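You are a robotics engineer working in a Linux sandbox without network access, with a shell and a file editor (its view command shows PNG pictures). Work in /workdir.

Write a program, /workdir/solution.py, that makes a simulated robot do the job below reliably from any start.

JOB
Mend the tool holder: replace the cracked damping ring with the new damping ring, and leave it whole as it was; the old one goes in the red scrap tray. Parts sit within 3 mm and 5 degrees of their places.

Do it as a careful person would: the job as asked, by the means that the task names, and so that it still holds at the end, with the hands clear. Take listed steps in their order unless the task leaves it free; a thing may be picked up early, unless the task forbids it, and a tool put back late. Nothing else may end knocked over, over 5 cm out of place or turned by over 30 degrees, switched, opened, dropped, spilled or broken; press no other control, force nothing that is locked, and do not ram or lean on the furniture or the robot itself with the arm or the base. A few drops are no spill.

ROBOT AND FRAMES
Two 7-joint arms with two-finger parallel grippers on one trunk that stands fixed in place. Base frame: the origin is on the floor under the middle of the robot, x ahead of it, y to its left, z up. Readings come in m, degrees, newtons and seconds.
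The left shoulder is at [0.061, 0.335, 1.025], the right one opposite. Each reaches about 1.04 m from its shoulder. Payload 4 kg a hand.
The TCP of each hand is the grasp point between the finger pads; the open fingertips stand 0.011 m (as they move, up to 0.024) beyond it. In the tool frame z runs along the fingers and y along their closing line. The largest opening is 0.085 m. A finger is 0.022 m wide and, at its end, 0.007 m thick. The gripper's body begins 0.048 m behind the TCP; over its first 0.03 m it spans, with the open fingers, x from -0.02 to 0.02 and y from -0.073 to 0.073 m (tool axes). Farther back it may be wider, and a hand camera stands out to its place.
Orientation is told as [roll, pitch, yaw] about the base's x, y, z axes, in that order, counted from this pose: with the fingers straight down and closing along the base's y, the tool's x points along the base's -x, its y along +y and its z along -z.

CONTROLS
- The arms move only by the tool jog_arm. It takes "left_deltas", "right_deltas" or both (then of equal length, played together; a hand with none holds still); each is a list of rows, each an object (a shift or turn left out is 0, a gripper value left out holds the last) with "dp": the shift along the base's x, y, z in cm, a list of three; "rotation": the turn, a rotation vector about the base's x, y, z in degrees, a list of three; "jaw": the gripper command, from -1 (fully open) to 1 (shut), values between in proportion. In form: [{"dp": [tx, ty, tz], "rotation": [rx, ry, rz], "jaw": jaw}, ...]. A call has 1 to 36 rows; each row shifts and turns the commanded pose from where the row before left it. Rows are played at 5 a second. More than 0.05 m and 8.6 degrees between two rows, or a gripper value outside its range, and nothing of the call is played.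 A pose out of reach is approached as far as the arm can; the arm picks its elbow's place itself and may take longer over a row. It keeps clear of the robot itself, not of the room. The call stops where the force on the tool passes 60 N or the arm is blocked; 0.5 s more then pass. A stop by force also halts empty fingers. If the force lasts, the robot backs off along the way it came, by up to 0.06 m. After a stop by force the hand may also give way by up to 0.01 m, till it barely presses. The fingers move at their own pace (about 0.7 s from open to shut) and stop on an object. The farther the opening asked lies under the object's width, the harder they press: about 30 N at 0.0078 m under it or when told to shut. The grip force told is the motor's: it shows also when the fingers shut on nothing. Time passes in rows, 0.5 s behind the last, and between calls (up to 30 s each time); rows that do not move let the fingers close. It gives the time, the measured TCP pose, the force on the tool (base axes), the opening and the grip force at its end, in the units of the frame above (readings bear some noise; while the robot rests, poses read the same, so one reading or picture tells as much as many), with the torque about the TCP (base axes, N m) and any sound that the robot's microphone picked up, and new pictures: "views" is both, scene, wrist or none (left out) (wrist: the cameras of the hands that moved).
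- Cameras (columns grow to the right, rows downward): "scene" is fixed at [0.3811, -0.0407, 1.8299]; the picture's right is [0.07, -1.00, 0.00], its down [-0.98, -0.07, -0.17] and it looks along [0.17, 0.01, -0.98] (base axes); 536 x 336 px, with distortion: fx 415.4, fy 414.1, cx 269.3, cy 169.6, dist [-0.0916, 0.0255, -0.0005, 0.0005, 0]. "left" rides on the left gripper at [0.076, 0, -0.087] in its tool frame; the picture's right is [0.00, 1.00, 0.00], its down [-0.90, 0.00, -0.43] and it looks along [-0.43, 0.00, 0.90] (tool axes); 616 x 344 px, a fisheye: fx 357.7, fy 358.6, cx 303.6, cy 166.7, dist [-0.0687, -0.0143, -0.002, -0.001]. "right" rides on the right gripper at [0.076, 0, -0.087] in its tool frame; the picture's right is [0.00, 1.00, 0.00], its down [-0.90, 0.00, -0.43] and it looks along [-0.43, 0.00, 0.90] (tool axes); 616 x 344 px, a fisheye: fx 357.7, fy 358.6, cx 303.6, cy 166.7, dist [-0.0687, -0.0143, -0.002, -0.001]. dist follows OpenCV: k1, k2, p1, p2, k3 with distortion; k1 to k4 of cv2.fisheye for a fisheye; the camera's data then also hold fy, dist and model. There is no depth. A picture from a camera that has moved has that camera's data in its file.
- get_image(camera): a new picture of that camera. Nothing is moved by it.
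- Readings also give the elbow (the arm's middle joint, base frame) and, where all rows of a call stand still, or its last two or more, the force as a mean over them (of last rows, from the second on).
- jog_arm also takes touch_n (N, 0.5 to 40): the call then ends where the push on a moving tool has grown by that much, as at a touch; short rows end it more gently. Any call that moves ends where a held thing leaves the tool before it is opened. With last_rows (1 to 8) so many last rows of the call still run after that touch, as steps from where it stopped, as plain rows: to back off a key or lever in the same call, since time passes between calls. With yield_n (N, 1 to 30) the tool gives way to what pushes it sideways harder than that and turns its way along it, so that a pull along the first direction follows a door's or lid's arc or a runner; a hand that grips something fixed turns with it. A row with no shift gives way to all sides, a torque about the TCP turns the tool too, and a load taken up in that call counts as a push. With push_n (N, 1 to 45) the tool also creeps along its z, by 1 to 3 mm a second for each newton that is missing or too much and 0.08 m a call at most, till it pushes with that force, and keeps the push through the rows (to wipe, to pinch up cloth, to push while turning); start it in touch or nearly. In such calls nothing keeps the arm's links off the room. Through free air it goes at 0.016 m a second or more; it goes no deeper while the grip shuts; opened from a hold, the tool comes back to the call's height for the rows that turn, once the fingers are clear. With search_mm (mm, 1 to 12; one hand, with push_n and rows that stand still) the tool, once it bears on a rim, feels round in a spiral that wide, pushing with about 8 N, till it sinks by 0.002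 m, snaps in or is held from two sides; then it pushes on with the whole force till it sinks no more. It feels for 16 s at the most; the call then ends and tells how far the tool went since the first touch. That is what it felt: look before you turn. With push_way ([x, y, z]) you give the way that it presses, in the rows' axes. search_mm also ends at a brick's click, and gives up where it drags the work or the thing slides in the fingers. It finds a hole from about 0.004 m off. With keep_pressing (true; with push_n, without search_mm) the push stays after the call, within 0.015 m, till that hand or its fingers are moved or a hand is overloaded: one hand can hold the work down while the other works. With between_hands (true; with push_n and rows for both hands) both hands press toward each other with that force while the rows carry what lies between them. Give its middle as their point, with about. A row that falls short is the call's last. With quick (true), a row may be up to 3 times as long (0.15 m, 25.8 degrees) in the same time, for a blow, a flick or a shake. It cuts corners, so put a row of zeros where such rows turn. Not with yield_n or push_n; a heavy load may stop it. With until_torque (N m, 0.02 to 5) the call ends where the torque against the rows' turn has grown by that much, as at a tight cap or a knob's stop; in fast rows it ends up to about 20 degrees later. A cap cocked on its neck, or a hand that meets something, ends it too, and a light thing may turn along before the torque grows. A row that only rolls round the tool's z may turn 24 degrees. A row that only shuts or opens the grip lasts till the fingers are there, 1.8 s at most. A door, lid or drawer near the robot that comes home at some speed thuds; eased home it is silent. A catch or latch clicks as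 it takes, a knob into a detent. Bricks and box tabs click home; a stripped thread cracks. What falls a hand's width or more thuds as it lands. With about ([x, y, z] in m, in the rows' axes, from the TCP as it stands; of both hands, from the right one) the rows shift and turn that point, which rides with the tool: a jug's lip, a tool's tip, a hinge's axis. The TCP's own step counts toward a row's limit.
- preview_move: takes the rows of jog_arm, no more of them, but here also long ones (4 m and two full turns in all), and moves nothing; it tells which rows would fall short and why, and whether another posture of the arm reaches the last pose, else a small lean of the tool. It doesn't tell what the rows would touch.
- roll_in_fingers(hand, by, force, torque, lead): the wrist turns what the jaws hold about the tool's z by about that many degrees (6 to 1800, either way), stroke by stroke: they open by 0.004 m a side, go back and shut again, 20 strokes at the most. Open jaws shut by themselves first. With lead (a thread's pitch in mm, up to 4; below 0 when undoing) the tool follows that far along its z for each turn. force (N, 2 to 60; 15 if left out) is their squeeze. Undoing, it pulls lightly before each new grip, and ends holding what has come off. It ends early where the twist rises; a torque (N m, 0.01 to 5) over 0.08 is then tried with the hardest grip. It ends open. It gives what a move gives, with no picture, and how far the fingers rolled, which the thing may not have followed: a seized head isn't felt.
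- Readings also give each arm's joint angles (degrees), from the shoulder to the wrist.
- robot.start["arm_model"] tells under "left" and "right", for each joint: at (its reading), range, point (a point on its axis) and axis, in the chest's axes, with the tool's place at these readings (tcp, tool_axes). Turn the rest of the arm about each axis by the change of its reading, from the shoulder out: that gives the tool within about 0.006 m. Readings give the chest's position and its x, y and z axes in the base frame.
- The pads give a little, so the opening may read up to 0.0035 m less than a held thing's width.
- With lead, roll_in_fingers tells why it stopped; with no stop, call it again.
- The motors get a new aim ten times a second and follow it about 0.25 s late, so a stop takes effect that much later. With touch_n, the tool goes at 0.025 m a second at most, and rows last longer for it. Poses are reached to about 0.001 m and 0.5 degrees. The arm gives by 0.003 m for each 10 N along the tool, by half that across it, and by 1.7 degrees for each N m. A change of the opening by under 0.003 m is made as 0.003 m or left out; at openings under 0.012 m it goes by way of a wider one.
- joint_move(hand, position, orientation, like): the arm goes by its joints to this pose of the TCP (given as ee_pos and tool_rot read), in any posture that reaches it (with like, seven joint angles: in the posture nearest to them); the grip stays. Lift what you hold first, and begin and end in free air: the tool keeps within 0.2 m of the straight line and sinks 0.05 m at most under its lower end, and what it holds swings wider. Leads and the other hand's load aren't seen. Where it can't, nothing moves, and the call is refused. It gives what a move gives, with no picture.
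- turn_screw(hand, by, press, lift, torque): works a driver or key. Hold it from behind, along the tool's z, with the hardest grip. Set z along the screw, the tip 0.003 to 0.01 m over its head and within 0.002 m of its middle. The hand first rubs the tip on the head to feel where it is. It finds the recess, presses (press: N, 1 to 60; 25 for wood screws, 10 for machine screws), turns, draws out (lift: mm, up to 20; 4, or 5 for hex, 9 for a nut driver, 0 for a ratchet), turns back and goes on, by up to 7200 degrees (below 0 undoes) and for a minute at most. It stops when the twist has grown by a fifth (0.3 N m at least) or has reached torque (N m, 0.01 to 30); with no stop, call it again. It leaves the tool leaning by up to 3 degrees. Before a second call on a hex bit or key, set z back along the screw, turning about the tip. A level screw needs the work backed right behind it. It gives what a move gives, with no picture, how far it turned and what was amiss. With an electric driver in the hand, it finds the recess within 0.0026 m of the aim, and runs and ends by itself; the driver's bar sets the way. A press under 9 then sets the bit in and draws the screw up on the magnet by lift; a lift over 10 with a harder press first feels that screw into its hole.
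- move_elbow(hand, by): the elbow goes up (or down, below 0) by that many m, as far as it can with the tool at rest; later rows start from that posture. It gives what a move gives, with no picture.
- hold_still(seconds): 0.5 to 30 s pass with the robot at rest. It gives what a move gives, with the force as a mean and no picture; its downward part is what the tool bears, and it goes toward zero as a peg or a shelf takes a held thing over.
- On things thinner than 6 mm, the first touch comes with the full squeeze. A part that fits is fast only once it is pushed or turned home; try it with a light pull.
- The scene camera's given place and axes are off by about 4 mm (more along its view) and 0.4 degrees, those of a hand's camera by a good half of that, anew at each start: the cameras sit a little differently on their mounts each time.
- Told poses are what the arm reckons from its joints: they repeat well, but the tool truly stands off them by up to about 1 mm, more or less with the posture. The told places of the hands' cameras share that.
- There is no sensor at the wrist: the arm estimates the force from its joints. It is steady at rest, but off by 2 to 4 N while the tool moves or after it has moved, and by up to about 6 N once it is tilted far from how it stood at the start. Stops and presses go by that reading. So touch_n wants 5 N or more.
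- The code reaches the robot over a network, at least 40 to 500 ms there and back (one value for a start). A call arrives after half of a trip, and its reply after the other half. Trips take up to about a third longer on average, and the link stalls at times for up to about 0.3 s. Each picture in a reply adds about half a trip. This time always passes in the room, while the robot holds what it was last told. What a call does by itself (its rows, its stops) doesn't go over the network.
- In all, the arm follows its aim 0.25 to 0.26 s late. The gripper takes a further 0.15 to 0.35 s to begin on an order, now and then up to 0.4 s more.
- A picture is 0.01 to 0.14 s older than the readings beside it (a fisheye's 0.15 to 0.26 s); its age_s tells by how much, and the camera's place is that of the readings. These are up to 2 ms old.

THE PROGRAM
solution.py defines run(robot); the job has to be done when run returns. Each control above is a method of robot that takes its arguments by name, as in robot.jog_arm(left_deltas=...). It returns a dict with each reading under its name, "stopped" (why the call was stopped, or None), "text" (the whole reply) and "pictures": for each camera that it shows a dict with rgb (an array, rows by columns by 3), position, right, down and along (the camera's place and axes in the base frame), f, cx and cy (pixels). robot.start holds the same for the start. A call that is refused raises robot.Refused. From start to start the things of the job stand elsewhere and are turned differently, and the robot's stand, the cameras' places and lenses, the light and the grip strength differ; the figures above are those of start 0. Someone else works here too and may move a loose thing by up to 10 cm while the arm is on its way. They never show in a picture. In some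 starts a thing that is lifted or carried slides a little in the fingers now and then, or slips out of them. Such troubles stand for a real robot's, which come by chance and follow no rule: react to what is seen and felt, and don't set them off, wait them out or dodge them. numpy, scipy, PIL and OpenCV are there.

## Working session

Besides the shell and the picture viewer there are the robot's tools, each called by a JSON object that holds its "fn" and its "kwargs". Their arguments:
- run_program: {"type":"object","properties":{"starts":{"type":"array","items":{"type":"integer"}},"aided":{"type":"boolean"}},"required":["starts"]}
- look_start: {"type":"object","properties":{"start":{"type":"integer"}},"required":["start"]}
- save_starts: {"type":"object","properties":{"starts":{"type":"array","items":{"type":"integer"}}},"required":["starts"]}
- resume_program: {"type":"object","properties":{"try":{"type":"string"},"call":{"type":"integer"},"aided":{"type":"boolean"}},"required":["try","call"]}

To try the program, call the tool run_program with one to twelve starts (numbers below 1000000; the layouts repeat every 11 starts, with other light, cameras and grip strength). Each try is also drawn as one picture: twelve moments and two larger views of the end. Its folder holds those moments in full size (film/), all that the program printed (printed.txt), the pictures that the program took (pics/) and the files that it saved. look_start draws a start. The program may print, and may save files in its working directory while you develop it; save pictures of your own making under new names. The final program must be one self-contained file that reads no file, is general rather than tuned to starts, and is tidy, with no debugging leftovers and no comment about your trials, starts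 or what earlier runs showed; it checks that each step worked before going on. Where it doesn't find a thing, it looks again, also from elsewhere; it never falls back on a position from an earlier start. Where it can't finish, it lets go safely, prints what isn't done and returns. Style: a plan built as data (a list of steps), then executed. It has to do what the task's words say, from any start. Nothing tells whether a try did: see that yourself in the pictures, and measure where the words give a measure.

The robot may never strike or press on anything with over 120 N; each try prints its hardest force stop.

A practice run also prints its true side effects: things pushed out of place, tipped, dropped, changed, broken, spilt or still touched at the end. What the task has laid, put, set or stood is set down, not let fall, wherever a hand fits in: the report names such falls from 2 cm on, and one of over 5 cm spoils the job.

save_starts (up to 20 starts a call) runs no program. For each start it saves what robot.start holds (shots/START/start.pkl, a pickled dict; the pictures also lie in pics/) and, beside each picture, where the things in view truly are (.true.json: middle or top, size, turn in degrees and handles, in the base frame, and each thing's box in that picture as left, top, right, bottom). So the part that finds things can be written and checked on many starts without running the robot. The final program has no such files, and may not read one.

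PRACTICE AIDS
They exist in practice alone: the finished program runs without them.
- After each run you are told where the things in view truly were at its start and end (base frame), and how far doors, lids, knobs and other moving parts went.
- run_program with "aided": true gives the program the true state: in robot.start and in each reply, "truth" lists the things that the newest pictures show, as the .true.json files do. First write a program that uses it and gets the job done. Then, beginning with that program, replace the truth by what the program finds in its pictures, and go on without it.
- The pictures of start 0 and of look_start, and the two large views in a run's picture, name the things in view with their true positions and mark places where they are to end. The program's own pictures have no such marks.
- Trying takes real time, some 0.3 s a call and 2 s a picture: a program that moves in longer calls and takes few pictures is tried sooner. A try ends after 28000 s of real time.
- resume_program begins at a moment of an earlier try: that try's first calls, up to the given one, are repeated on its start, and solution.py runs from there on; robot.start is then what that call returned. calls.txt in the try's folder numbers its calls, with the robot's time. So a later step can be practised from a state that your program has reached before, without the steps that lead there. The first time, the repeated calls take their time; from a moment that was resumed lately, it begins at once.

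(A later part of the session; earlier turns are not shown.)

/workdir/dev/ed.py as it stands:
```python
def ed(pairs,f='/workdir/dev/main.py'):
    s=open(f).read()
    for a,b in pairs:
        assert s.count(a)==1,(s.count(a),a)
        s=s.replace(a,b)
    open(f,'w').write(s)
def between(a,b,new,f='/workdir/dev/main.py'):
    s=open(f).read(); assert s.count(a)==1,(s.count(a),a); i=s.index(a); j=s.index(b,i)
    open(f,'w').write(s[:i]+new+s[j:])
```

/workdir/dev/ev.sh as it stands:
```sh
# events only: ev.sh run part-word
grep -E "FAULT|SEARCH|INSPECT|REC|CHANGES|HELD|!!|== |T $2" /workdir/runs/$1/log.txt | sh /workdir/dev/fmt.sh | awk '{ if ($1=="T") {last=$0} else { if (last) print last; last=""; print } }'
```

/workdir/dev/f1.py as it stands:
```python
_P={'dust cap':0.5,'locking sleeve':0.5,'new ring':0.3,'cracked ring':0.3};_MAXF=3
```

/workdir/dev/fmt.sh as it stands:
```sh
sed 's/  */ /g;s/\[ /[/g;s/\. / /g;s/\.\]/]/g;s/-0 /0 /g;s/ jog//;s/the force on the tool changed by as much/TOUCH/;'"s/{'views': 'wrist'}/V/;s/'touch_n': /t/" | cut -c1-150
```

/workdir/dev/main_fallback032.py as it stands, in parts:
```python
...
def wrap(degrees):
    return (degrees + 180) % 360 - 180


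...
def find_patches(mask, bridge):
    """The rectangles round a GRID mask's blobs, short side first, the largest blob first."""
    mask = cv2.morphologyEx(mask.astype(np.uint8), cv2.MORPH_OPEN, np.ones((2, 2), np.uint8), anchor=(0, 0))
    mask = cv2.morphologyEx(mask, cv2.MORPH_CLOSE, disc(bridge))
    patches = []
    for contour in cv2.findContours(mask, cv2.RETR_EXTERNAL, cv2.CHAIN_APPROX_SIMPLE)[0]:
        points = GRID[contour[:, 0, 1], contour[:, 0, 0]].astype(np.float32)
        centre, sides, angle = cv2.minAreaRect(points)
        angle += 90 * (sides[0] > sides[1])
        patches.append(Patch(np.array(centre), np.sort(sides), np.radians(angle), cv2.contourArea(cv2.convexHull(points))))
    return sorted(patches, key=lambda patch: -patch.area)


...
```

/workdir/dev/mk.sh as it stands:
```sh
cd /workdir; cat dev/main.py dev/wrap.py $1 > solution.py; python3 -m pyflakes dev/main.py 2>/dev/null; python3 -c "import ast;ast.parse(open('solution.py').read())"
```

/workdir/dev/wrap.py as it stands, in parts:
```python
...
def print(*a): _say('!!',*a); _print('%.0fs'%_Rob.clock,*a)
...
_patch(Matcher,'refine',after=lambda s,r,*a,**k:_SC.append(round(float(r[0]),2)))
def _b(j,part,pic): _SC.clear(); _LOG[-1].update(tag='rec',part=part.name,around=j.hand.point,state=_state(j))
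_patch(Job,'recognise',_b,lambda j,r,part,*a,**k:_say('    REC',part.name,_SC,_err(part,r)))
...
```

{"fn": "run_program", "kwargs": {"starts": [18,19,20,21,22,23,24,25], "aided": true}}

```text
start 18: the program crashed; ended at 233 s after 132 calls; force stops 0; side effects: none; picture: runs/033_start18/film.png
truly, at the start (base frame, m): new damping ring middle [0.589, -0.018, 0.857], turned 131.0 degrees; locking sleeve middle [0.62, 0.09, 0.936], turned -90.0 degrees; dust cap middle [0.62, 0.09, 0.964], turned -90.0 degrees; cracked damping ring middle [0.62, 0.09, 0.912], turned -90.0 degrees; scrap tray top [0.56, 0.225, 0.854], turned -90.0 degrees; red scrap tray middle [0.56, 0.225, 0.861], turned -90.0 degrees; face gear middle [0.655, -0.16, 0.857], turned -90.0 degrees; grease brush middle [0.495, -0.37, 0.858], turned -90.0 degrees; scorched armature middle [0.57, -0.35, 0.871], turned -90.0 degrees
truly, at the end (base frame, m): new damping ring middle [0.589, -0.018, 0.857], turned 131.0 degrees; locking sleeve middle [0.702, 0.275, 0.868], turned -90.0 degrees; dust cap middle [0.687, 0.189, 0.86], turned -91.0 degrees; cracked damping ring middle [0.557, 0.222, 0.861], turned -89.0 degrees; scrap tray top [0.56, 0.225, 0.854], turned -90.0 degrees; face gear middle [0.655, -0.16, 0.857], turned -90.0 degrees; red scrap tray middle [0.56, 0.225, 0.861], turned -90.0 degrees; ball bearing started in its seat middle [0.775, -0.2, 0.872], slid to 0.0 (shut 0.0, open 0.006); motor end shield middle [0.775, -0.2, 0.86], turned -90.0 degrees; scorched armature middle [0.57, -0.35, 0.871], turned -90.0 degrees; new armature middle [0.645, -0.35, 0.871], turned -90.0 degrees; grease brush middle [0.495, -0.37, 0.858], turned -90.0 degrees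; fuse test key middle [0.771, -0.406, 0.88], slid to -0.0 (shut 0.0, open 0.002)
truly, parts that move: ball bearing started in its seat slides from 0 (shut) to 6 (open) mm: 0 at the start, 0 to 0 on the way, 0 at the end; press ram slides from 0 (shut) to 32 (open) mm: 0 at the start, 0 to 0 on the way, 0 at the end; crank gear in the case turns from 0 (shut) to 360 (open) degrees: -0 at the start, -0 to -0 on the way, -0 at the end; fuse test key slides from 0 (shut) to 2 (open) mm: -0 at the start, -0 to -0 on the way, -0 at the end
119s   the locking sleeve slipped out; trying again
Traceback (most recent call last):
  File "solution.py", line 1194, in run
    try: _run(_Rob(robot))
         ~~~~^^^^^^^^^^^^^
  File "solution.py", line 1106, in run
    getattr(job, step)(*arguments)
    ~~~~~~~~~~~~~~~~~~^^^^^^^^^^^^
  File "solution.py", line 1156, in g
    r=f(s,*a,**k)
  File "solution.py", line 1081, in fit
    self.repeat(part, lambda pose: self.seated(part, pose), self.put_on_spindle)
    ~~~~~~~~~~~^^^^^^^^^^^^^^^^^^^^^^^^^^^^^^^^^^^^^^^^^^^^^^^^^^^^^^^^^^^^^^^^^
  File "solution.py", line 1017, in repeat
    self.take(part)
    ~~~~~~~~~^^^^^^
  File "solution.py", line 1156, in g
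    r=f(s,*a,**k)
  File "solution.py", line 851, in take
    closer = self.recognise(part, hand.look(), trust=1.5)
  File "solution.py", line 1155, in g
    if before: before(s,*a,**k)
               ~~~~~~^^^^^^^^^^
TypeError: _b() got an unexpected keyword argument 'trust'

start 19: the program crashed; ended at 139 s after 59 calls; force stops 0; side effects: none; picture: runs/033_start19/film.png
truly, at the start (base frame, m): new damping ring middle [0.434, -0.528, 0.857], turned -119.0 degrees; locking sleeve middle [0.537, -0.481, 0.936], turned -135.0 degrees; dust cap middle [0.537, -0.481, 0.964], turned -135.0 degrees; cracked damping ring middle [0.537, -0.481, 0.912], turned -135.0 degrees; scrap tray top [0.591, -0.343, 0.854], turned -135.0 degrees; face gear middle [0.386, -0.682, 0.857], turned -135.0 degrees; red scrap tray middle [0.591, -0.343, 0.861], turned -135.0 degrees
truly, at the end (base frame, m): new damping ring middle [0.434, -0.528, 0.857], turned -119.0 degrees; locking sleeve middle [0.537, -0.481, 0.936], turned -135.0 degrees; dust cap middle [0.463, -0.627, 0.86], turned 60.0 degrees; cracked damping ring middle [0.537, -0.481, 0.912], turned -135.0 degrees; scrap tray top [0.591, -0.343, 0.854], turned -135.0 degrees; face gear middle [0.386, -0.682, 0.857], turned -135.0 degrees; ball bearing started in its seat middle [0.442, -0.795, 0.872], slid to 0.0 (shut 0.0, open 0.006); motor end shield middle [0.442, -0.795, 0.86], turned -135.0 degrees; new armature middle [0.244, -0.81, 0.871], turned -135.0 degrees; scorched armature middle [0.191, -0.757, 0.871], turned -135.0 degrees; press ram middle [0.615, -0.855, 1.042], slid to 0.0 (shut 0.0, open 0.032); red scrap tray middle [0.591, -0.343, 0.861], turned -135.0 degrees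; grease brush middle [0.124, -0.718, 0.858], turned -135.0 degrees; fuse test key middle [0.294, -0.938, 0.88], slid to -0.0 (shut 0.0, open 0.002); armature tester switch middle [0.379, -1.006, 0.885], turned to -9.0 degrees (shut -9.0, open 9.0)
truly, parts that move: ball bearing started in its seat slides from 0 (shut) to 6 (open) mm: 0 at the start, 0 to 0 on the way, 0 at the end; press ram slides from 0 (shut) to 32 (open) mm: 0 at the start, 0 to 0 on the way, 0 at the end; fuse test key slides from 0 (shut) to 2 (open) mm: -0 at the start, -0 to -0 on the way, -0 at the end; armature tester switch turns from -9 (shut) to 9 (open) degrees: -9 at the start, -9 to -9 on the way, -9 at the end
94s   the dust cap slipped out; trying again
Traceback (most recent call last):
  File "solution.py", line 1194, in run
    try: _run(_Rob(robot))
         ~~~~^^^^^^^^^^^^^
  File "solution.py", line 1106, in run
    getattr(job, step)(*arguments)
    ~~~~~~~~~~~~~~~~~~^^^^^^^^^^^^
  File "solution.py", line 1156, in g
    r=f(s,*a,**k)
  File "solution.py", line 1069, in park
    self.repeat(part, lambda pose: tilt(pose.axis) < 8 and apart(pose.centre, self.spindle) > 0.08
    ~~~~~~~~~~~^^^^^^^^^^^^^^^^^^^^^^^^^^^^^^^^^^^^^^^^^^^^^^^^^^^^^^^^^^^^^^^^^^^^^^^^^^^^^^^^^^^
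  File "solution.py", line 1017, in repeat
    self.take(part)
    ~~~~~~~~~^^^^^^
  File "solution.py", line 1156, in g
    r=f(s,*a,**k)
  File "solution.py", line 851, in take
    closer = self.recognise(part, hand.look(), trust=1.5)
  File "solution.py", line 1155, in g
    if before: before(s,*a,**k)
               ~~~~~~^^^^^^^^^^
TypeError: _b() got an unexpected keyword argument 'trust'

start 20: the program crashed; ended at 131 s after 59 calls; force stops 0; side effects: none; picture: runs/033_start20/film.png
truly, at the start (base frame, m): new damping ring middle [0.611, -0.006, 0.857], turned -88.0 degrees; locking sleeve middle [0.62, 0.09, 0.936], turned -90.0 degrees; dust cap middle [0.62, 0.09, 0.964], turned -90.0 degrees; cracked damping ring middle [0.62, 0.09, 0.912], turned -90.0 degrees; scrap tray top [0.56, 0.225, 0.854], turned -90.0 degrees
truly, at the end (base frame, m): new damping ring middle [0.611, -0.006, 0.857], turned -88.0 degrees; locking sleeve middle [0.62, 0.09, 0.936], turned -90.0 degrees; dust cap middle [0.637, 0.267, 0.871], turned 92.0 degrees; cracked damping ring middle [0.62, 0.09, 0.912], turned -90.0 degrees; scrap tray top [0.56, 0.225, 0.854], turned -90.0 degrees; red scrap tray middle [0.56, 0.225, 0.861], turned -90.0 degrees; hammer gear case middle [0.87, 0.506, 0.894], turned -67.0 degrees; wire snap ring middle [0.969, 0.414, 0.851], turned -90.0 degrees; crank gear in the case middle [0.814, 0.606, 0.917], turned to -0.0 degrees (shut 0.0, open 360.0); shift lever middle [1.01, 0.41, 0.857], turned -90.0 degrees; face gear middle [0.655, -0.16, 0.857], turned -90.0 degrees; grease brush middle [0.495, -0.37, 0.858], turned -90.0 degrees
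truly, parts that move: ball bearing started in its seat slides from 0 (shut) to 6 (open) mm: 0 at the start, 0 to 0 on the way, 0 at the end; press ram slides from 0 (shut) to 32 (open) mm: 0 at the start, 0 to 0 on the way, 0 at the end; crank gear in the case turns from 0 (shut) to 360 (open) degrees: -0 at the start, -0 to -0 on the way, -0 at the end
90s   the dust cap slipped out; trying again
Traceback (most recent call last):
  File "solution.py", line 1194, in run
    try: _run(_Rob(robot))
         ~~~~^^^^^^^^^^^^^
  File "solution.py", line 1106, in run
    getattr(job, step)(*arguments)
    ~~~~~~~~~~~~~~~~~~^^^^^^^^^^^^
  File "solution.py", line 1156, in g
    r=f(s,*a,**k)
  File "solution.py", line 1069, in park
    self.repeat(part, lambda pose: tilt(pose.axis) < 8 and apart(pose.centre, self.spindle) > 0.08
    ~~~~~~~~~~~^^^^^^^^^^^^^^^^^^^^^^^^^^^^^^^^^^^^^^^^^^^^^^^^^^^^^^^^^^^^^^^^^^^^^^^^^^^^^^^^^^^
  File "solution.py", line 1017, in repeat
    self.take(part)
    ~~~~~~~~~^^^^^^
  File "solution.py", line 1156, in g
    r=f(s,*a,**k)
  File "solution.py", line 851, in take
    closer = self.recognise(part, hand.look(), trust=1.5)
  File "solution.py", line 1155, in g
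    if before: before(s,*a,**k)
               ~~~~~~^^^^^^^^^^
TypeError: _b() got an unexpected keyword argument 'trust'

start 21: the program crashed; ended at 235 s after 137 calls; force stops 0; side effects: none; picture: runs/033_start21/film.png
truly, at the start (base frame, m): new damping ring middle [0.485, -0.112, 0.857], turned -103.0 degrees; locking sleeve middle [0.62, 0.04, 0.936], turned -90.0 degrees; dust cap middle [0.62, 0.04, 0.964], turned -90.0 degrees; cracked damping ring middle [0.62, 0.04, 0.912], turned -90.0 degrees; scrap tray top [0.56, 0.175, 0.854], turned -90.0 degrees; face gear middle [0.655, -0.21, 0.857], turned -90.0 degrees; red scrap tray middle [0.56, 0.175, 0.861], turned -90.0 degrees; scorched armature middle [0.57, -0.4, 0.871], turned -90.0 degrees; grease brush middle [0.495, -0.42, 0.858], turned -90.0 degrees; new armature middle [0.645, -0.4, 0.871], turned -90.0 degrees; ball bearing started in its seat middle [0.775, -0.25, 0.872], slid to 0.0 (shut 0.0, open 0.006); motor end shield middle [0.775, -0.25, 0.86], turned -90.0 degrees
truly, at the end (base frame, m): new damping ring middle [0.485, -0.112, 0.857], turned -103.0 degrees; locking sleeve middle [0.574, -0.062, 0.868], turned -90.0 degrees; dust cap middle [0.67, 0.153, 0.86], turned -91.0 degrees; cracked damping ring middle [0.559, 0.172, 0.861], turned -88.0 degrees; scrap tray top [0.56, 0.175, 0.854], turned -90.0 degrees; face gear middle [0.655, -0.21, 0.857], turned -90.0 degrees; red scrap tray middle [0.56, 0.175, 0.861], turned -90.0 degrees; scorched armature middle [0.57, -0.4, 0.871], turned -90.0 degrees; grease brush middle [0.495, -0.42, 0.858], turned -90.0 degrees; ball bearing started in its seat middle [0.775, -0.25, 0.872], slid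 to 0.0 (shut 0.0, open 0.006); motor end shield middle [0.775, -0.25, 0.86], turned -90.0 degrees; new armature middle [0.645, -0.4, 0.871], turned -90.0 degrees; fuse test key middle [0.771, -0.456, 0.88], slid to -0.0 (shut 0.0, open 0.002)
truly, parts that move: ball bearing started in its seat slides from 0 (shut) to 6 (open) mm: 0 at the start, 0 to 0 on the way, 0 at the end; press ram slides from 0 (shut) to 32 (open) mm: 0 at the start, 0 to 0 on the way, 0 at the end; crank gear in the case turns from 0 (shut) to 360 (open) degrees: -0 at the start, -0 to -0 on the way, -0 at the end; fuse test key slides from 0 (shut) to 2 (open) mm: -0 at the start, -0 to -0 on the way, -0 at the end
80s   the dust cap slipped out; trying again
Traceback (most recent call last):
  File "solution.py", line 1194, in run
    try: _run(_Rob(robot))
         ~~~~^^^^^^^^^^^^^
  File "solution.py", line 1106, in run
    getattr(job, step)(*arguments)
    ~~~~~~~~~~~~~~~~~~^^^^^^^^^^^^
  File "solution.py", line 1156, in g
    r=f(s,*a,**k)
  File "solution.py", line 1081, in fit
    self.repeat(part, lambda pose: self.seated(part, pose), self.put_on_spindle)
    ~~~~~~~~~~~^^^^^^^^^^^^^^^^^^^^^^^^^^^^^^^^^^^^^^^^^^^^^^^^^^^^^^^^^^^^^^^^^
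  File "solution.py", line 1017, in repeat
    self.take(part)
    ~~~~~~~~~^^^^^^
  File "solution.py", line 1156, in g
    r=f(s,*a,**k)
  File "solution.py", line 851, in take
    closer = self.recognise(part, hand.look(), trust=1.5)
  File "solution.py", line 1155, in g
    if before: before(s,*a,**k)
               ~~~~~~^^^^^^^^^^
TypeError: _b() got an unexpected keyword argument 'trust'

start 22: the program crashed; ended at 230 s after 114 calls; force stops 0; side effects: none; picture: runs/033_start22/film.png
truly, at the start (base frame, m): new damping ring middle [0.7, -0.164, 0.857], turned 135.0 degrees; locking sleeve middle [0.62, -0.06, 0.936], turned -90.0 degrees; dust cap middle [0.62, -0.06, 0.964], turned -90.0 degrees; cracked damping ring middle [0.62, -0.06, 0.912], turned -90.0 degrees; scrap tray top [0.56, 0.075, 0.854], turned -90.0 degrees; face gear middle [0.655, -0.31, 0.857], turned -90.0 degrees; red scrap tray middle [0.56, 0.075, 0.861], turned -90.0 degrees; scorched armature middle [0.57, -0.5, 0.871], turned -90.0 degrees; grease brush middle [0.495, -0.52, 0.858], turned -90.0 degrees
truly, at the end (base frame, m): new damping ring middle [0.7, -0.164, 0.857], turned 135.0 degrees; locking sleeve middle [0.676, -0.249, 0.875], turned -84.0 degrees; dust cap middle [0.599, -0.189, 0.86], turned -89.0 degrees; cracked damping ring middle [0.62, -0.06, 0.912], turned -90.0 degrees; scrap tray top [0.56, 0.075, 0.854], turned -90.0 degrees; face gear middle [0.655, -0.31, 0.857], turned -90.0 degrees; ball bearing started in its seat middle [0.775, -0.35, 0.872], slid to 0.0 (shut 0.0, open 0.006); motor end shield middle [0.775, -0.35, 0.86], turned -90.0 degrees; new armature middle [0.645, -0.5, 0.871], turned -90.0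 degrees; scorched armature middle [0.57, -0.5, 0.871], turned -90.0 degrees; press ram middle [0.94, -0.27, 1.042], slid to 0.0 (shut 0.0, open 0.032); fuse test key middle [0.771, -0.556, 0.88], slid to -0.0 (shut 0.0, open 0.002); grease brush middle [0.495, -0.52, 0.858], turned -90.0 degrees; red scrap tray middle [0.56, 0.075, 0.861], turned -90.0 degrees; armature tester switch middle [0.879, -0.544, 0.885], turned to -9.0 degrees (shut -9.0, open 9.0); press lever middle [1.007, -0.32, 1.176], turned to -0.0 degrees (shut 0.0, open 140.0)
truly, parts that move: ball bearing started in its seat slides from 0 (shut) to 6 (open) mm: 0 at the start, 0 to 0 on the way, 0 at the end; press ram slides from 0 (shut) to 32 (open) mm: 0 at the start, 0 to 0 on the way, 0 at the end; fuse test key slides from 0 (shut) to 2 (open) mm: -0 at the start, -0 to -0 on the way, -0 at the end; press lever turns from 0 (shut) to 140 (open) degrees: -0 at the start, -0 to -0 on the way, -0 at the end; armature tester switch turns from -9 (shut) to 9 (open) degrees: -9 at the start, -9 to -9 on the way, -9 at the end
84s   the dust cap slipped out; trying again
Traceback (most recent call last):
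  File "solution.py", line 1194, in run
    try: _run(_Rob(robot))
         ~~~~^^^^^^^^^^^^^
  File "solution.py", line 1106, in run
    getattr(job, step)(*arguments)
    ~~~~~~~~~~~~~~~~~~^^^^^^^^^^^^
  File "solution.py", line 1156, in g
    r=f(s,*a,**k)
  File "solution.py", line 1069, in park
    self.repeat(part, lambda pose: tilt(pose.axis) < 8 and apart(pose.centre, self.spindle) > 0.08
    ~~~~~~~~~~~^^^^^^^^^^^^^^^^^^^^^^^^^^^^^^^^^^^^^^^^^^^^^^^^^^^^^^^^^^^^^^^^^^^^^^^^^^^^^^^^^^^
  File "solution.py", line 1017, in repeat
    self.take(part)
    ~~~~~~~~~^^^^^^
  File "solution.py", line 1156, in g
    r=f(s,*a,**k)
  File "solution.py", line 851, in take
    closer = self.recognise(part, hand.look(), trust=1.5)
  File "solution.py", line 1155, in g
    if before: before(s,*a,**k)
               ~~~~~~^^^^^^^^^^
TypeError: _b() got an unexpected keyword argument 'trust'

start 23: the program crashed; ended at 262 s after 134 calls; force stops 0; side effects: holder ring worn was dropped, not set down; picture: runs/033_start23/film.png
truly, at the start (base frame, m): new damping ring middle [0.607, 0.001, 0.857], turned -71.0 degrees; locking sleeve middle [0.52, -0.01, 0.936], turned -90.0 degrees; dust cap middle [0.52, -0.01, 0.964], turned -90.0 degrees; cracked damping ring middle [0.52, -0.01, 0.912], turned -90.0 degrees; scrap tray top [0.46, 0.125, 0.854], turned -90.0 degrees; red scrap tray middle [0.46, 0.125, 0.861], turned -90.0 degrees; face gear middle [0.555, -0.26, 0.857], turned -90.0 degrees
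truly, at the end (base frame, m): new damping ring middle [0.607, 0.001, 0.857], turned -71.0 degrees; locking sleeve middle [0.488, -0.138, 0.868], turned -90.0 degrees; dust cap middle [0.572, -0.127, 0.86], turned -94.0 degrees; cracked damping ring middle [0.427, 0.055, 0.869], turned 10.0 degrees; scrap tray top [0.46, 0.125, 0.854], turned -90.0 degrees; red scrap tray middle [0.46, 0.125, 0.861], turned -90.0 degrees; face gear middle [0.555, -0.26, 0.857], turned -90.0 degrees; ball bearing started in its seat middle [0.675, -0.3, 0.872], slid to 0.0 (shut 0.0, open 0.006); motor end shield middle [0.675, -0.3, 0.86], turned -90.0 degrees
truly, parts that move: ball bearing started in its seat slides from 0 (shut) to 6 (open) mm: 0 at the start, 0 to 0 on the way, 0 at the end; press ram slides from 0 (shut) to 32 (open) mm: 0 at the start, 0 to 0 on the way, 0 at the end; fuse test key slides from 0 (shut) to 2 (open) mm: -0 at the start, -0 to -0 on the way, -0 at the end; armature tester switch turns from -9 (shut) to 9 (open) degrees: -9 at the start, -9 to -9 on the way, -9 at the end
82s   the dust cap slipped out; trying again
226s   the cracked ring slipped out; trying again
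Traceback (most recent call last):
  File "solution.py", line 1194, in run
    try: _run(_Rob(robot))
         ~~~~^^^^^^^^^^^^^
  File "solution.py", line 1106, in run
    getattr(job, step)(*arguments)
    ~~~~~~~~~~~~~~~~~~^^^^^^^^^^^^
  File "solution.py", line 1156, in g
    r=f(s,*a,**k)
  File "solution.py", line 1078, in scrap
    self.repeat(part, lies_in_tray, self.put_in_tray)
    ~~~~~~~~~~~^^^^^^^^^^^^^^^^^^^^^^^^^^^^^^^^^^^^^^
  File "solution.py", line 1017, in repeat
    self.take(part)
    ~~~~~~~~~^^^^^^
  File "solution.py", line 1156, in g
    r=f(s,*a,**k)
  File "solution.py", line 851, in take
    closer = self.recognise(part, hand.look(), trust=1.5)
  File "solution.py", line 1155, in g
    if before: before(s,*a,**k)
               ~~~~~~^^^^^^^^^^
TypeError: _b() got an unexpected keyword argument 'trust'

start 24: the program crashed; ended at 286 s after 137 calls; force stops 0; side effects: none; picture: runs/033_start24/film.png
truly, at the start (base frame, m): new damping ring middle [0.545, -0.438, 0.857], turned -149.0 degrees; locking sleeve middle [0.431, -0.445, 0.936], turned -135.0 degrees; dust cap middle [0.431, -0.445, 0.964], turned -135.0 degrees; cracked damping ring middle [0.431, -0.445, 0.912], turned -135.0 degrees; scrap tray top [0.484, -0.307, 0.854], turned -135.0 degrees; face gear middle [0.279, -0.647, 0.857], turned -135.0 degrees; red scrap tray middle [0.484, -0.307, 0.861], turned -135.0 degrees
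truly, at the end (base frame, m): new damping ring middle [0.545, -0.438, 0.857], turned -149.0 degrees; locking sleeve middle [0.388, -0.587, 0.868], turned -137.0 degrees; dust cap middle [0.472, -0.56, 0.86], turned -132.0 degrees; cracked damping ring middle [0.482, -0.308, 0.861], turned -138.0 degrees; scrap tray top [0.484, -0.307, 0.854], turned -135.0 degrees; red scrap tray middle [0.484, -0.307, 0.861], turned -135.0 degrees; face gear middle [0.279, -0.647, 0.857], turned -135.0 degrees; ball bearing started in its seat middle [0.336, -0.76, 0.872], slid to 0.0 (shut 0.0, open 0.006); motor end shield middle [0.336, -0.76, 0.86], turned -135.0 degrees; press ram middle [0.509, -0.82, 1.042], slid to 0.0 (shut 0.0, open 0.032); hammer gear case middle [0.902, -0.328, 0.894], turned -112.0 degrees; crank gear in the case middle [0.933, -0.217, 0.917], turned to -0.0 degrees (shut 0.0, open 360.0)
truly, parts that move: press ram slides from 0 (shut) to 32 (open) mm: 0 at the start, 0 to 0 on the way, 0 at the end; ball bearing started in its seat slides from 0 (shut) to 6 (open) mm: 0 at the start, 0 to 0 on the way, 0 at the end; press lever turns from 0 (shut) to 140 (open) degrees: -0 at the start, -0 to -0 on the way, -0 at the end; fuse test key slides from 0 (shut) to 2 (open) mm: -0 at the start, -0 to -0 on the way, -0 at the end; armature tester switch turns from -9 (shut) to 9 (open) degrees: -9 at the start, -9 to -9 on the way, -9 at the end; crank gear in the case turns from 0 (shut) to 360 (open) degrees: -0 at the start, -0 to -0 on the way, -0 at the end
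101s   the dust cap slipped out; trying again
164s   the locking sleeve slipped out; trying again
Traceback (most recent call last):
  File "solution.py", line 1194, in run
    try: _run(_Rob(robot))
         ~~~~^^^^^^^^^^^^^
  File "solution.py", line 1106, in run
    getattr(job, step)(*arguments)
    ~~~~~~~~~~~~~~~~~~^^^^^^^^^^^^
  File "solution.py", line 1156, in g
    r=f(s,*a,**k)
  File "solution.py", line 1081, in fit
    self.repeat(part, lambda pose: self.seated(part, pose), self.put_on_spindle)
    ~~~~~~~~~~~^^^^^^^^^^^^^^^^^^^^^^^^^^^^^^^^^^^^^^^^^^^^^^^^^^^^^^^^^^^^^^^^^
  File "solution.py", line 1017, in repeat
    self.take(part)
    ~~~~~~~~~^^^^^^
  File "solution.py", line 1156, in g
    r=f(s,*a,**k)
  File "solution.py", line 851, in take
    closer = self.recognise(part, hand.look(), trust=1.5)
  File "solution.py", line 1155, in g
    if before: before(s,*a,**k)
               ~~~~~~^^^^^^^^^^
TypeError: _b() got an unexpected keyword argument 'trust'

start 25: the program crashed; ended at 139 s after 58 calls; force stops 0; side effects: none; picture: runs/033_start25/film.png
truly, at the start (base frame, m): new damping ring middle [0.562, 0.015, 0.857], turned 50.0 degrees; locking sleeve middle [0.62, 0.14, 0.936], turned -90.0 degrees; dust cap middle [0.62, 0.14, 0.964], turned -90.0 degrees; cracked damping ring middle [0.62, 0.14, 0.912], turned -90.0 degrees; scrap tray top [0.56, 0.275, 0.854], turned -90.0 degrees; face gear middle [0.655, -0.11, 0.857], turned -90.0 degrees; grease brush middle [0.495, -0.32, 0.858], turned -90.0 degrees; scorched armature middle [0.57, -0.3, 0.871], turned -90.0 degrees
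truly, at the end (base frame, m): new damping ring middle [0.562, 0.015, 0.857], turned 50.0 degrees; locking sleeve middle [0.62, 0.14, 0.936], turned -90.0 degrees; dust cap middle [0.739, 0.33, 0.86], turned 37.0 degrees; cracked damping ring middle [0.62, 0.14, 0.912], turned -90.0 degrees; scrap tray top [0.56, 0.275, 0.854], turned -90.0 degrees; red scrap tray middle [0.56, 0.275, 0.861], turned -90.0 degrees; hammer gear case middle [0.87, 0.556, 0.894], turned -67.0 degrees; shift lever middle [1.01, 0.46, 0.857], turned -90.0 degrees; crank gear in the case middle [0.814, 0.656, 0.917], turned to -0.0 degrees (shut 0.0, open 360.0); gear cover middle [1.078, 0.454, 0.865], turned -90.0 degrees; flange screw middle [1.017, 0.563, 0.856], turned 178.0 degrees; hammer armature middle [0.896, 0.709, 0.893], turned to -0.0 degrees (shut 0.0, open 360.0); face gear middle [0.655, -0.11, 0.857], turned -90.0 degrees
truly, parts that move: ball bearing started in its seat slides from 0 (shut) to 6 (open) mm: 0 at the start, 0 to 0 on the way, 0 at the end; press ram slides from 0 (shut) to 32 (open) mm: 0 at the start, 0 to 0 on the way, 0 at the end; crank gear in the case turns from 0 (shut) to 360 (open) degrees: -0 at the start, -0 to -0 on the way, -0 at the end; hammer armature turns from 0 (shut) to 360 (open) degrees: -0 at the start, -0 to -0 on the way, -0 at the end
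93s   the dust cap slipped out; trying again
Traceback (most recent call last):
  File "solution.py", line 1194, in run
    try: _run(_Rob(robot))
         ~~~~^^^^^^^^^^^^^
  File "solution.py", line 1106, in run
    getattr(job, step)(*arguments)
    ~~~~~~~~~~~~~~~~~~^^^^^^^^^^^^
  File "solution.py", line 1156, in g
    r=f(s,*a,**k)
  File "solution.py", line 1069, in park
    self.repeat(part, lambda pose: tilt(pose.axis) < 8 and apart(pose.centre, self.spindle) > 0.08
    ~~~~~~~~~~~^^^^^^^^^^^^^^^^^^^^^^^^^^^^^^^^^^^^^^^^^^^^^^^^^^^^^^^^^^^^^^^^^^^^^^^^^^^^^^^^^^^
  File "solution.py", line 1017, in repeat
    self.take(part)
    ~~~~~~~~~^^^^^^
  File "solution.py", line 1156, in g
    r=f(s,*a,**k)
  File "solution.py", line 851, in take
    closer = self.recognise(part, hand.look(), trust=1.5)
  File "solution.py", line 1155, in g
    if before: before(s,*a,**k)
               ~~~~~~^^^^^^^^^^
TypeError: _b() got an unexpected keyword argument 'trust'
```

```bash
cd /workdir && python3 - <<'EOF'
import cv2,numpy as np
m=np.zeros((9,9),np.uint8); m[3:6,3:6]=1; k=np.ones((2,2),np.uint8)
print(np.argwhere(m).mean(0), np.argwhere(cv2.morphologyEx(m,cv2.MORPH_OPEN,k,anchor=(0,0))).mean(0), np.argwhere(cv2.dilate(cv2.erode(m,k,anchor=(0,0)),k,anchor=(1,1))).mean(0))
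EOF
cat > tmp/e.py <<'EOF'
import sys; sys.path.insert(0,'/workdir/dev')
from ed import *
ed([('''    mask = cv2.morphologyEx(mask.astype(np.uint8), cv2.MORPH_OPEN, np.ones((2, 2), np.uint8), anchor=(0, 0))
''','''    speck = np.ones((2, 2), np.uint8)
    mask = cv2.dilate(cv2.erode(mask.astype(np.uint8), speck, anchor=(0, 0)), speck, anchor=(1, 1))
''')])
ed([('def _b(j,part,pic):','def _b(j,part,pic,**k):')],'/workdir/dev/wrap.py')
EOF
python3 tmp/e.py && sh dev/mk.sh dev/f1.py
```

```text
[4. 4.] [3. 3.] [4. 4.]
```

{"fn": "run_program", "kwargs": {"starts": [23], "aided": true}}

```text
start 23: the program ran to its end; ended at 533 s after 296 calls; force stops 0; side effects: none; picture: runs/034_start23/film.png
truly, at the start (base frame, m): new damping ring middle [0.607, 0.001, 0.857], turned -71.0 degrees; locking sleeve middle [0.52, -0.01, 0.936], turned -90.0 degrees; dust cap middle [0.52, -0.01, 0.964], turned -90.0 degrees; cracked damping ring middle [0.52, -0.01, 0.912], turned -90.0 degrees; scrap tray top [0.46, 0.125, 0.854], turned -90.0 degrees; red scrap tray middle [0.46, 0.125, 0.861], turned -90.0 degrees; face gear middle [0.555, -0.26, 0.857], turned -90.0 degrees
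truly, at the end (base frame, m): new damping ring middle [0.52, -0.01, 0.912], turned -58.0 degrees; locking sleeve middle [0.52, -0.01, 0.936], turned -133.0 degrees; dust cap middle [0.52, -0.01, 0.964], turned -90.0 degrees; cracked damping ring middle [0.461, 0.123, 0.861], turned -88.0 degrees; scrap tray top [0.46, 0.125, 0.854], turned -90.0 degrees; red scrap tray middle [0.46, 0.125, 0.861], turned -90.0 degrees; face gear middle [0.555, -0.26, 0.857], turned -90.0 degrees
truly, parts that move: ball bearing started in its seat slides from 0 (shut) to 6 (open) mm: 0 at the start, 0 to 0 on the way, 0 at the end; press ram slides from 0 (shut) to 32 (open) mm: 0 at the start, 0 to 0 on the way, 0 at the end; fuse test key slides from 0 (shut) to 2 (open) mm: -0 at the start, -0 to -0 on the way, -0 at the end; armature tester switch turns from -9 (shut) to 9 (open) degrees: -9 at the start, -9 to -9 on the way, -9 at the end
80s   the dust cap slipped out; trying again
135s   the dust cap slipped out; trying again
266s   the cracked ring slipped out; trying again
387s   the locking sleeve has moved; trying again
530s The holder is mended and the cracked ring is in the scrap tray.
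```

```bash
cd /workdir && sh dev/ev.sh 034_start23 locking | awk '/fit locking/{f=1} f' | head -30
```

```text
== fit locking sleeve
 REC locking sleeve [1.73, 1.65] [487.6 -137.5 867.6] tilt 0 dir 0 ERR [0.6 -0.5 -0.4] ttilt 0
== take locking sleeve
 T locking sleeve [0.543, -0.173, 0.868] yaw -92.0 tilt 0
 REC locking sleeve [-1.04] None
!! the locking sleeve has moved; trying again
 SEARCH locking sleeve 1 1.97@543,-174,868/2 1.97@543,-174,868/2 1.95@543,-174,866/1 1.65@543,-171,869/9
 SEARCH locking sleeve 2 1.21@543,-174,865/1 1.20@543,-174,865/1 1.20@543,-174,865/1 0.74@543,-174,866/179
 INSPECT locking sleeve [543.6 -174.1 867.6] tilt 0 dir 0 ERR [0.6 -1.1 -0.4] ttilt 0
== take locking sleeve
 REC locking sleeve [2.98, 2.89] [543.4 -173.6 867.6] tilt 0 dir 0 ERR [0.4 -0.6 -0.4] ttilt 0
 T locking sleeve [0.543, -0.173, 1.007] yaw -92.0 tilt 0
 HELD locking sleeve [2.84, 2.85] [0.3 0 17.9] lean 0 [543.7 -173.3 1006.3] tilt 1 dir -51 ERR [-0.3 -0.3 0.3] ttilt 0
 T locking sleeve [0.52, -0.012, 1.003] yaw -133.0 tilt 0
 HELD locking sleeve [3.09, 3.09] [0.1 0 22.2] lean 0 [519.5 -11.8 1003.3] tilt 1 dir -2 ERR [-0.5 0.2 0.3] ttilt 0
 T locking sleeve [0.52, -0.011, 0.993] yaw -133.0 tilt 0
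 HELD locking sleeve [3.1, 3.1] [-0.2 0 22.4] lean 0 [520.2 -11 992.9] tilt 1 dir 12 ERR [0.2 0 -0.1] ttilt 0
 T locking sleeve [0.52, -0.01, 0.936] yaw -133.0 tilt 0
 REC locking sleeve [2.16, 2.08] [520 -11.2 933.8] tilt 0 dir 0 ERR [0 -1.2 -2.2] ttilt 0
== fit dust cap
 REC dust cap [2.44, 2.43] [575.2 -125.9 860.1] tilt 0 dir 0 ERR [0.2 -0.9 0.1] ttilt 0
== take dust cap
 REC dust cap [2.43, 2.4] [574.8 -126.1 860.1] tilt 0 dir 0 ERR [-0.2 -1.1 0.1] ttilt 0
 HELD dust cap [2.16, 2.15] [-0.1 0 14.9] lean 0 [575 -126.1 998.7] tilt 2 dir -127 ERR [0 -0.1 0.7] ttilt 0
 HELD dust cap [2.49, 2.49] [-0.4 0 15 ] lean 0 [519.7 -10.9 999.8] tilt 2 dir -144 ERR [-0.3 0.1 -0.2] ttilt 0
 HELD dust cap [2.69, 2.67] [0.2 0 14.1] lean 0 [520.4 -10.6 987.3] tilt 1 dir -122 ERR [0.4 -0.6 0.3] ttilt 0
 REC dust cap [2.41, 2.23] [520 -11.2 964.9] tilt 0 dir 0 ERR [0 -1.2 -0.1] ttilt 0
== press_home dust cap
== fit dust cap
 REC dust cap [2.54, 2.43] [520 -11.2 963.8] tilt 0 dir 0 ERR [0 -1.2 -0.2] ttilt 0
```

{"fn": "run_program", "kwargs": {"starts": [18,19,20,21,22,24,25], "aided": true}}

```text
start 18: the program ran to its end; ended at 402 s after 236 calls; force stops 0; side effects: none; picture: runs/035_start18/film.png
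truly, at the start (base frame, m): new damping ring middle [0.589, -0.018, 0.857], turned 131.0 degrees; locking sleeve middle [0.62, 0.09, 0.936], turned -90.0 degrees; dust cap middle [0.62, 0.09, 0.964], turned -90.0 degrees; cracked damping ring middle [0.62, 0.09, 0.912], turned -90.0 degrees; scrap tray top [0.56, 0.225, 0.854], turned -90.0 degrees; red scrap tray middle [0.56, 0.225, 0.861], turned -90.0 degrees; face gear middle [0.655, -0.16, 0.857], turned -90.0 degrees; grease brush middle [0.495, -0.37, 0.858], turned -90.0 degrees; scorched armature middle [0.57, -0.35, 0.871], turned -90.0 degrees
truly, at the end (base frame, m): new damping ring middle [0.62, 0.09, 0.912], turned 165.0 degrees; locking sleeve middle [0.619, 0.09, 0.936], turned -89.0 degrees; dust cap middle [0.62, 0.09, 0.964], turned -90.0 degrees; cracked damping ring middle [0.559, 0.224, 0.861], turned -89.0 degrees; scrap tray top [0.56, 0.225, 0.854], turned -90.0 degrees; red scrap tray middle [0.56, 0.225, 0.861], turned -90.0 degrees; grease brush middle [0.495, -0.37, 0.858], turned -90.0 degrees
truly, parts that move: ball bearing started in its seat slides from 0 (shut) to 6 (open) mm: 0 at the start, 0 to 0 on the way, 0 at the end; press ram slides from 0 (shut) to 32 (open) mm: 0 at the start, 0 to 0 on the way, 0 at the end; crank gear in the case turns from 0 (shut) to 360 (open) degrees: -0 at the start, -0 to -0 on the way, -0 at the end; hammer armature turns from 0 (shut) to 360 (open) degrees: -0 at the start, -0 to -0 on the way, -0 at the end; fuse test key slides from 0 (shut) to 2 (open) mm: -0 at the start, -0 to -0 on the way, -0 at the end
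126s   the locking sleeve slipped out; trying again
400s The holder is mended and the cracked ring is in the scrap tray.

start 19: the program ran to its end; ended at 602 s after 310 calls; force stops 0; side effects: none; picture: runs/035_start19/film.png
truly, at the start (base frame, m): new damping ring middle [0.434, -0.528, 0.857], turned -119.0 degrees; locking sleeve middle [0.537, -0.481, 0.936], turned -135.0 degrees; dust cap middle [0.537, -0.481, 0.964], turned -135.0 degrees; cracked damping ring middle [0.537, -0.481, 0.912], turned -135.0 degrees; scrap tray top [0.591, -0.343, 0.854], turned -135.0 degrees; face gear middle [0.386, -0.682, 0.857], turned -135.0 degrees; red scrap tray middle [0.591, -0.343, 0.861], turned -135.0 degrees
truly, at the end (base frame, m): new damping ring middle [0.537, -0.48, 0.912], turned -117.0 degrees; locking sleeve middle [0.537, -0.48, 0.936], turned -133.0 degrees; dust cap middle [0.537, -0.481, 0.964], turned 156.0 degrees; cracked damping ring middle [0.592, -0.341, 0.861], turned -139.0 degrees; scrap tray top [0.591, -0.343, 0.854], turned -135.0 degrees; red scrap tray middle [0.591, -0.343, 0.861], turned -135.0 degrees; face gear middle [0.386, -0.682, 0.857], turned -135.0 degrees
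truly, parts that move: ball bearing started in its seat slides from 0 (shut) to 6 (open) mm: 0 at the start, 0 to 0 on the way, 0 at the end; press ram slides from 0 (shut) to 32 (open) mm: 0 at the start, 0 to 0 on the way, 0 at the end; fuse test key slides from 0 (shut) to 2 (open) mm: -0 at the start, -0 to -0 on the way, -0 at the end; crank gear in the case turns from 0 (shut) to 360 (open) degrees: -0 at the start, -0 to -0 on the way, -0 at the end; armature tester switch turns from -9 (shut) to 9 (open) degrees: -9 at the start, -9 to -9 on the way, -9 at the end
93s   the dust cap slipped out; trying again
170s   the dust cap slipped out; trying again
368s   the new ring slipped out; trying again
450s   the locking sleeve has moved; trying again
599s The holder is mended and the cracked ring is in the scrap tray.

start 20: the program ran to its end; ended at 413 s after 230 calls; force stops 0; side effects: none; picture: runs/035_start20/film.png
truly, at the start (base frame, m): new damping ring middle [0.611, -0.006, 0.857], turned -88.0 degrees; locking sleeve middle [0.62, 0.09, 0.936], turned -90.0 degrees; dust cap middle [0.62, 0.09, 0.964], turned -90.0 degrees; cracked damping ring middle [0.62, 0.09, 0.912], turned -90.0 degrees; scrap tray top [0.56, 0.225, 0.854], turned -90.0 degrees
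truly, at the end (base frame, m): new damping ring middle [0.62, 0.09, 0.912], turned -12.0 degrees; locking sleeve middle [0.62, 0.09, 0.936], turned -90.0 degrees; dust cap middle [0.62, 0.09, 0.964], turned -138.0 degrees; cracked damping ring middle [0.559, 0.223, 0.861], turned -89.0 degrees; scrap tray top [0.56, 0.225, 0.854], turned -90.0 degrees; red scrap tray middle [0.56, 0.225, 0.861], turned -90.0 degrees; grease brush middle [0.495, -0.37, 0.858], turned -90.0 degrees
truly, parts that move: ball bearing started in its seat slides from 0 (shut) to 6 (open) mm: 0 at the start, 0 to 0 on the way, 0 at the end; press ram slides from 0 (shut) to 32 (open) mm: 0 at the start, 0 to 0 on the way, 0 at the end; crank gear in the case turns from 0 (shut) to 360 (open) degrees: -0 at the start, -0 to -0 on the way, -0 at the end; hammer armature turns from 0 (shut) to 360 (open) degrees: -0 at the start, -0 to -0 on the way, -0 at the end
89s   the dust cap slipped out; trying again
223s   the new ring slipped out; trying again
411s The holder is mended and the cracked ring is in the scrap tray.

start 21: the program ran to its end; ended at 393 s after 252 calls; force stops 0; side effects: none; picture: runs/035_start21/film.png
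truly, at the start (base frame, m): new damping ring middle [0.485, -0.112, 0.857], turned -103.0 degrees; locking sleeve middle [0.62, 0.04, 0.936], turned -90.0 degrees; dust cap middle [0.62, 0.04, 0.964], turned -90.0 degrees; cracked damping ring middle [0.62, 0.04, 0.912], turned -90.0 degrees; scrap tray top [0.56, 0.175, 0.854], turned -90.0 degrees; face gear middle [0.655, -0.21, 0.857], turned -90.0 degrees; red scrap tray middle [0.56, 0.175, 0.861], turned -90.0 degrees; scorched armature middle [0.57, -0.4, 0.871], turned -90.0 degrees; grease brush middle [0.495, -0.42, 0.858], turned -90.0 degrees; new armature middle [0.645, -0.4, 0.871], turned -90.0 degrees; ball bearing started in its seat middle [0.775, -0.25, 0.872], slid to 0.0 (shut 0.0, open 0.006); motor end shield middle [0.775, -0.25, 0.86], turned -90.0 degrees
truly, at the end (base frame, m): new damping ring middle [0.62, 0.04, 0.912], turned -105.0 degrees; locking sleeve middle [0.62, 0.04, 0.936], turned -89.0 degrees; dust cap middle [0.62, 0.04, 0.964], turned -96.0 degrees; cracked damping ring middle [0.56, 0.176, 0.861], turned -85.0 degrees; scrap tray top [0.56, 0.175, 0.854], turned -90.0 degrees; red scrap tray middle [0.56, 0.175, 0.861], turned -90.0 degrees; grease brush middle [0.495, -0.42, 0.858], turned -90.0 degrees
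truly, parts that move: ball bearing started in its seat slides from 0 (shut) to 6 (open) mm: 0 at the start, 0 to 0 on the way, 0 at the end; press ram slides from 0 (shut) to 32 (open) mm: 0 at the start, 0 to 0 on the way, 0 at the end; crank gear in the case turns from 0 (shut) to 360 (open) degrees: -0 at the start, -0 to -0 on the way, -0 at the end; fuse test key slides from 0 (shut) to 2 (open) mm: -0 at the start, -0 to -0 on the way, -0 at the end
80s   the dust cap slipped out; trying again
391s The holder is mended and the cracked ring is in the scrap tray.

start 22: the program ran to its end; ended at 1019 s after 537 calls; force stops 0; side effects: none; picture: runs/035_start22/film.png
truly, at the start (base frame, m): new damping ring middle [0.7, -0.164, 0.857], turned 135.0 degrees; locking sleeve middle [0.62, -0.06, 0.936], turned -90.0 degrees; dust cap middle [0.62, -0.06, 0.964], turned -90.0 degrees; cracked damping ring middle [0.62, -0.06, 0.912], turned -90.0 degrees; scrap tray top [0.56, 0.075, 0.854], turned -90.0 degrees; face gear middle [0.655, -0.31, 0.857], turned -90.0 degrees; red scrap tray middle [0.56, 0.075, 0.861], turned -90.0 degrees; scorched armature middle [0.57, -0.5, 0.871], turned -90.0 degrees; grease brush middle [0.495, -0.52, 0.858], turned -90.0 degrees
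truly, at the end (base frame, m): new damping ring middle [0.62, -0.06, 0.912], turned 134.0 degrees; locking sleeve middle [0.62, -0.06, 0.936], turned 83.0 degrees; dust cap middle [0.62, -0.06, 0.964], turned -88.0 degrees; cracked damping ring middle [0.56, 0.075, 0.861], turned -93.0 degrees; scrap tray top [0.56, 0.075, 0.854], turned -90.0 degrees; red scrap tray middle [0.56, 0.075, 0.861], turned -90.0 degrees; face gear middle [0.655, -0.31, 0.857], turned -90.0 degrees
truly, parts that move: ball bearing started in its seat slides from 0 (shut) to 6 (open) mm: 0 at the start, 0 to 0 on the way, 0 at the end; press ram slides from 0 (shut) to 32 (open) mm: 0 at the start, 0 to 0 on the way, 0 at the end; fuse test key slides from 0 (shut) to 2 (open) mm: -0 at the start, -0 to -0 on the way, -0 at the end; press lever turns from 0 (shut) to 140 (open) degrees: -0 at the start, -0 to -0 on the way, -0 at the end; armature tester switch turns from -9 (shut) to 9 (open) degrees: -9 at the start, -9 to -9 on the way, -9 at the end
84s   the dust cap slipped out; trying again
1017s The holder is mended and the cracked ring is in the scrap tray.

start 24: the program ran to its end; ended at 495 s after 252 calls; force stops 0; side effects: none; picture: runs/035_start24/film.png
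truly, at the start (base frame, m): new damping ring middle [0.545, -0.438, 0.857], turned -149.0 degrees; locking sleeve middle [0.431, -0.445, 0.936], turned -135.0 degrees; dust cap middle [0.431, -0.445, 0.964], turned -135.0 degrees; cracked damping ring middle [0.431, -0.445, 0.912], turned -135.0 degrees; scrap tray top [0.484, -0.307, 0.854], turned -135.0 degrees; face gear middle [0.279, -0.647, 0.857], turned -135.0 degrees; red scrap tray middle [0.484, -0.307, 0.861], turned -135.0 degrees
truly, at the end (base frame, m): new damping ring middle [0.431, -0.446, 0.912], turned -149.0 degrees; locking sleeve middle [0.431, -0.446, 0.936], turned -136.0 degrees; dust cap middle [0.431, -0.445, 0.964], turned -107.0 degrees; cracked damping ring middle [0.484, -0.308, 0.861], turned -140.0 degrees; scrap tray top [0.484, -0.307, 0.854], turned -135.0 degrees; red scrap tray middle [0.484, -0.307, 0.861], turned -135.0 degrees; face gear middle [0.279, -0.647, 0.857], turned -135.0 degrees
truly, parts that move: press ram slides from 0 (shut) to 32 (open) mm: 0 at the start, 0 to 0 on the way, 0 at the end; ball bearing started in its seat slides from 0 (shut) to 6 (open) mm: 0 at the start, 0 to 0 on the way, 0 at the end; press lever turns from 0 (shut) to 140 (open) degrees: -0 at the start, -0 to -0 on the way, -0 at the end; fuse test key slides from 0 (shut) to 2 (open) mm: -0 at the start, -0 to -0 on the way, -0 at the end; armature tester switch turns from -9 (shut) to 9 (open) degrees: -9 at the start, -9 to -9 on the way, -9 at the end; crank gear in the case turns from 0 (shut) to 360 (open) degrees: -0 at the start, -0 to -0 on the way, -0 at the end
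100s   the dust cap slipped out; trying again
162s   the locking sleeve slipped out; trying again
381s   the dust cap has moved; trying again
493s The holder is mended and the cracked ring is in the scrap tray.

start 25: the program ran to its end; ended at 503 s after 208 calls; force stops 0; side effects: none; picture: runs/035_start25/film.png
truly, at the start (base frame, m): new damping ring middle [0.562, 0.015, 0.857], turned 50.0 degrees; locking sleeve middle [0.62, 0.14, 0.936], turned -90.0 degrees; dust cap middle [0.62, 0.14, 0.964], turned -90.0 degrees; cracked damping ring middle [0.62, 0.14, 0.912], turned -90.0 degrees; scrap tray top [0.56, 0.275, 0.854], turned -90.0 degrees; face gear middle [0.655, -0.11, 0.857], turned -90.0 degrees; grease brush middle [0.495, -0.32, 0.858], turned -90.0 degrees; scorched armature middle [0.57, -0.3, 0.871], turned -90.0 degrees
truly, at the end (base frame, m): new damping ring middle [0.52, 0.099, 0.857], turned 28.0 degrees; locking sleeve middle [0.637, 0.039, 0.868], turned -88.0 degrees; dust cap middle [0.681, 0.219, 0.86], turned -92.0 degrees; cracked damping ring middle [0.56, 0.275, 0.861], turned -95.0 degrees; scrap tray top [0.56, 0.275, 0.854], turned -90.0 degrees; face gear middle [0.655, -0.11, 0.857], turned -90.0 degrees; ball bearing started in its seat middle [0.775, -0.15, 0.872], slid to 0.0 (shut 0.0, open 0.006); motor end shield middle [0.775, -0.15, 0.86], turned -90.0 degrees; red scrap tray middle [0.56, 0.275, 0.861], turned -90.0 degrees; press ram middle [0.94, -0.07, 1.042], slid to 0.0 (shut 0.0, open 0.032); new armature middle [0.645, -0.3, 0.871], turned -90.0 degrees; scorched armature middle [0.57, -0.3, 0.871], turned -90.0 degrees; grease brush middle [0.495, -0.32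, 0.858], turned -90.0 degrees
truly, parts that move: ball bearing started in its seat slides from 0 (shut) to 6 (open) mm: 0 at the start, 0 to 0 on the way, 0 at the end; press ram slides from 0 (shut) to 32 (open) mm: 0 at the start, 0 to 0 on the way, 0 at the end; crank gear in the case turns from 0 (shut) to 360 (open) degrees: -0 at the start, -0 to -0 on the way, -0 at the end; fuse test key slides from 0 (shut) to 2 (open) mm: -0 at the start, -0 to -0 on the way, -0 at the end; armature tester switch turns from -9 (shut) to 9 (open) degrees: -9 at the start, -9 to -9 on the way, -9 at the end
94s   the dust cap slipped out; trying again
271s   the new ring has moved; trying again
495s Stopped: the new ring is nowhere to be seen. Not done: fit the new ring; fit the locking sleeve; fit the dust cap; press the dust cap home; see that the cracked ring is still in the tray.
```

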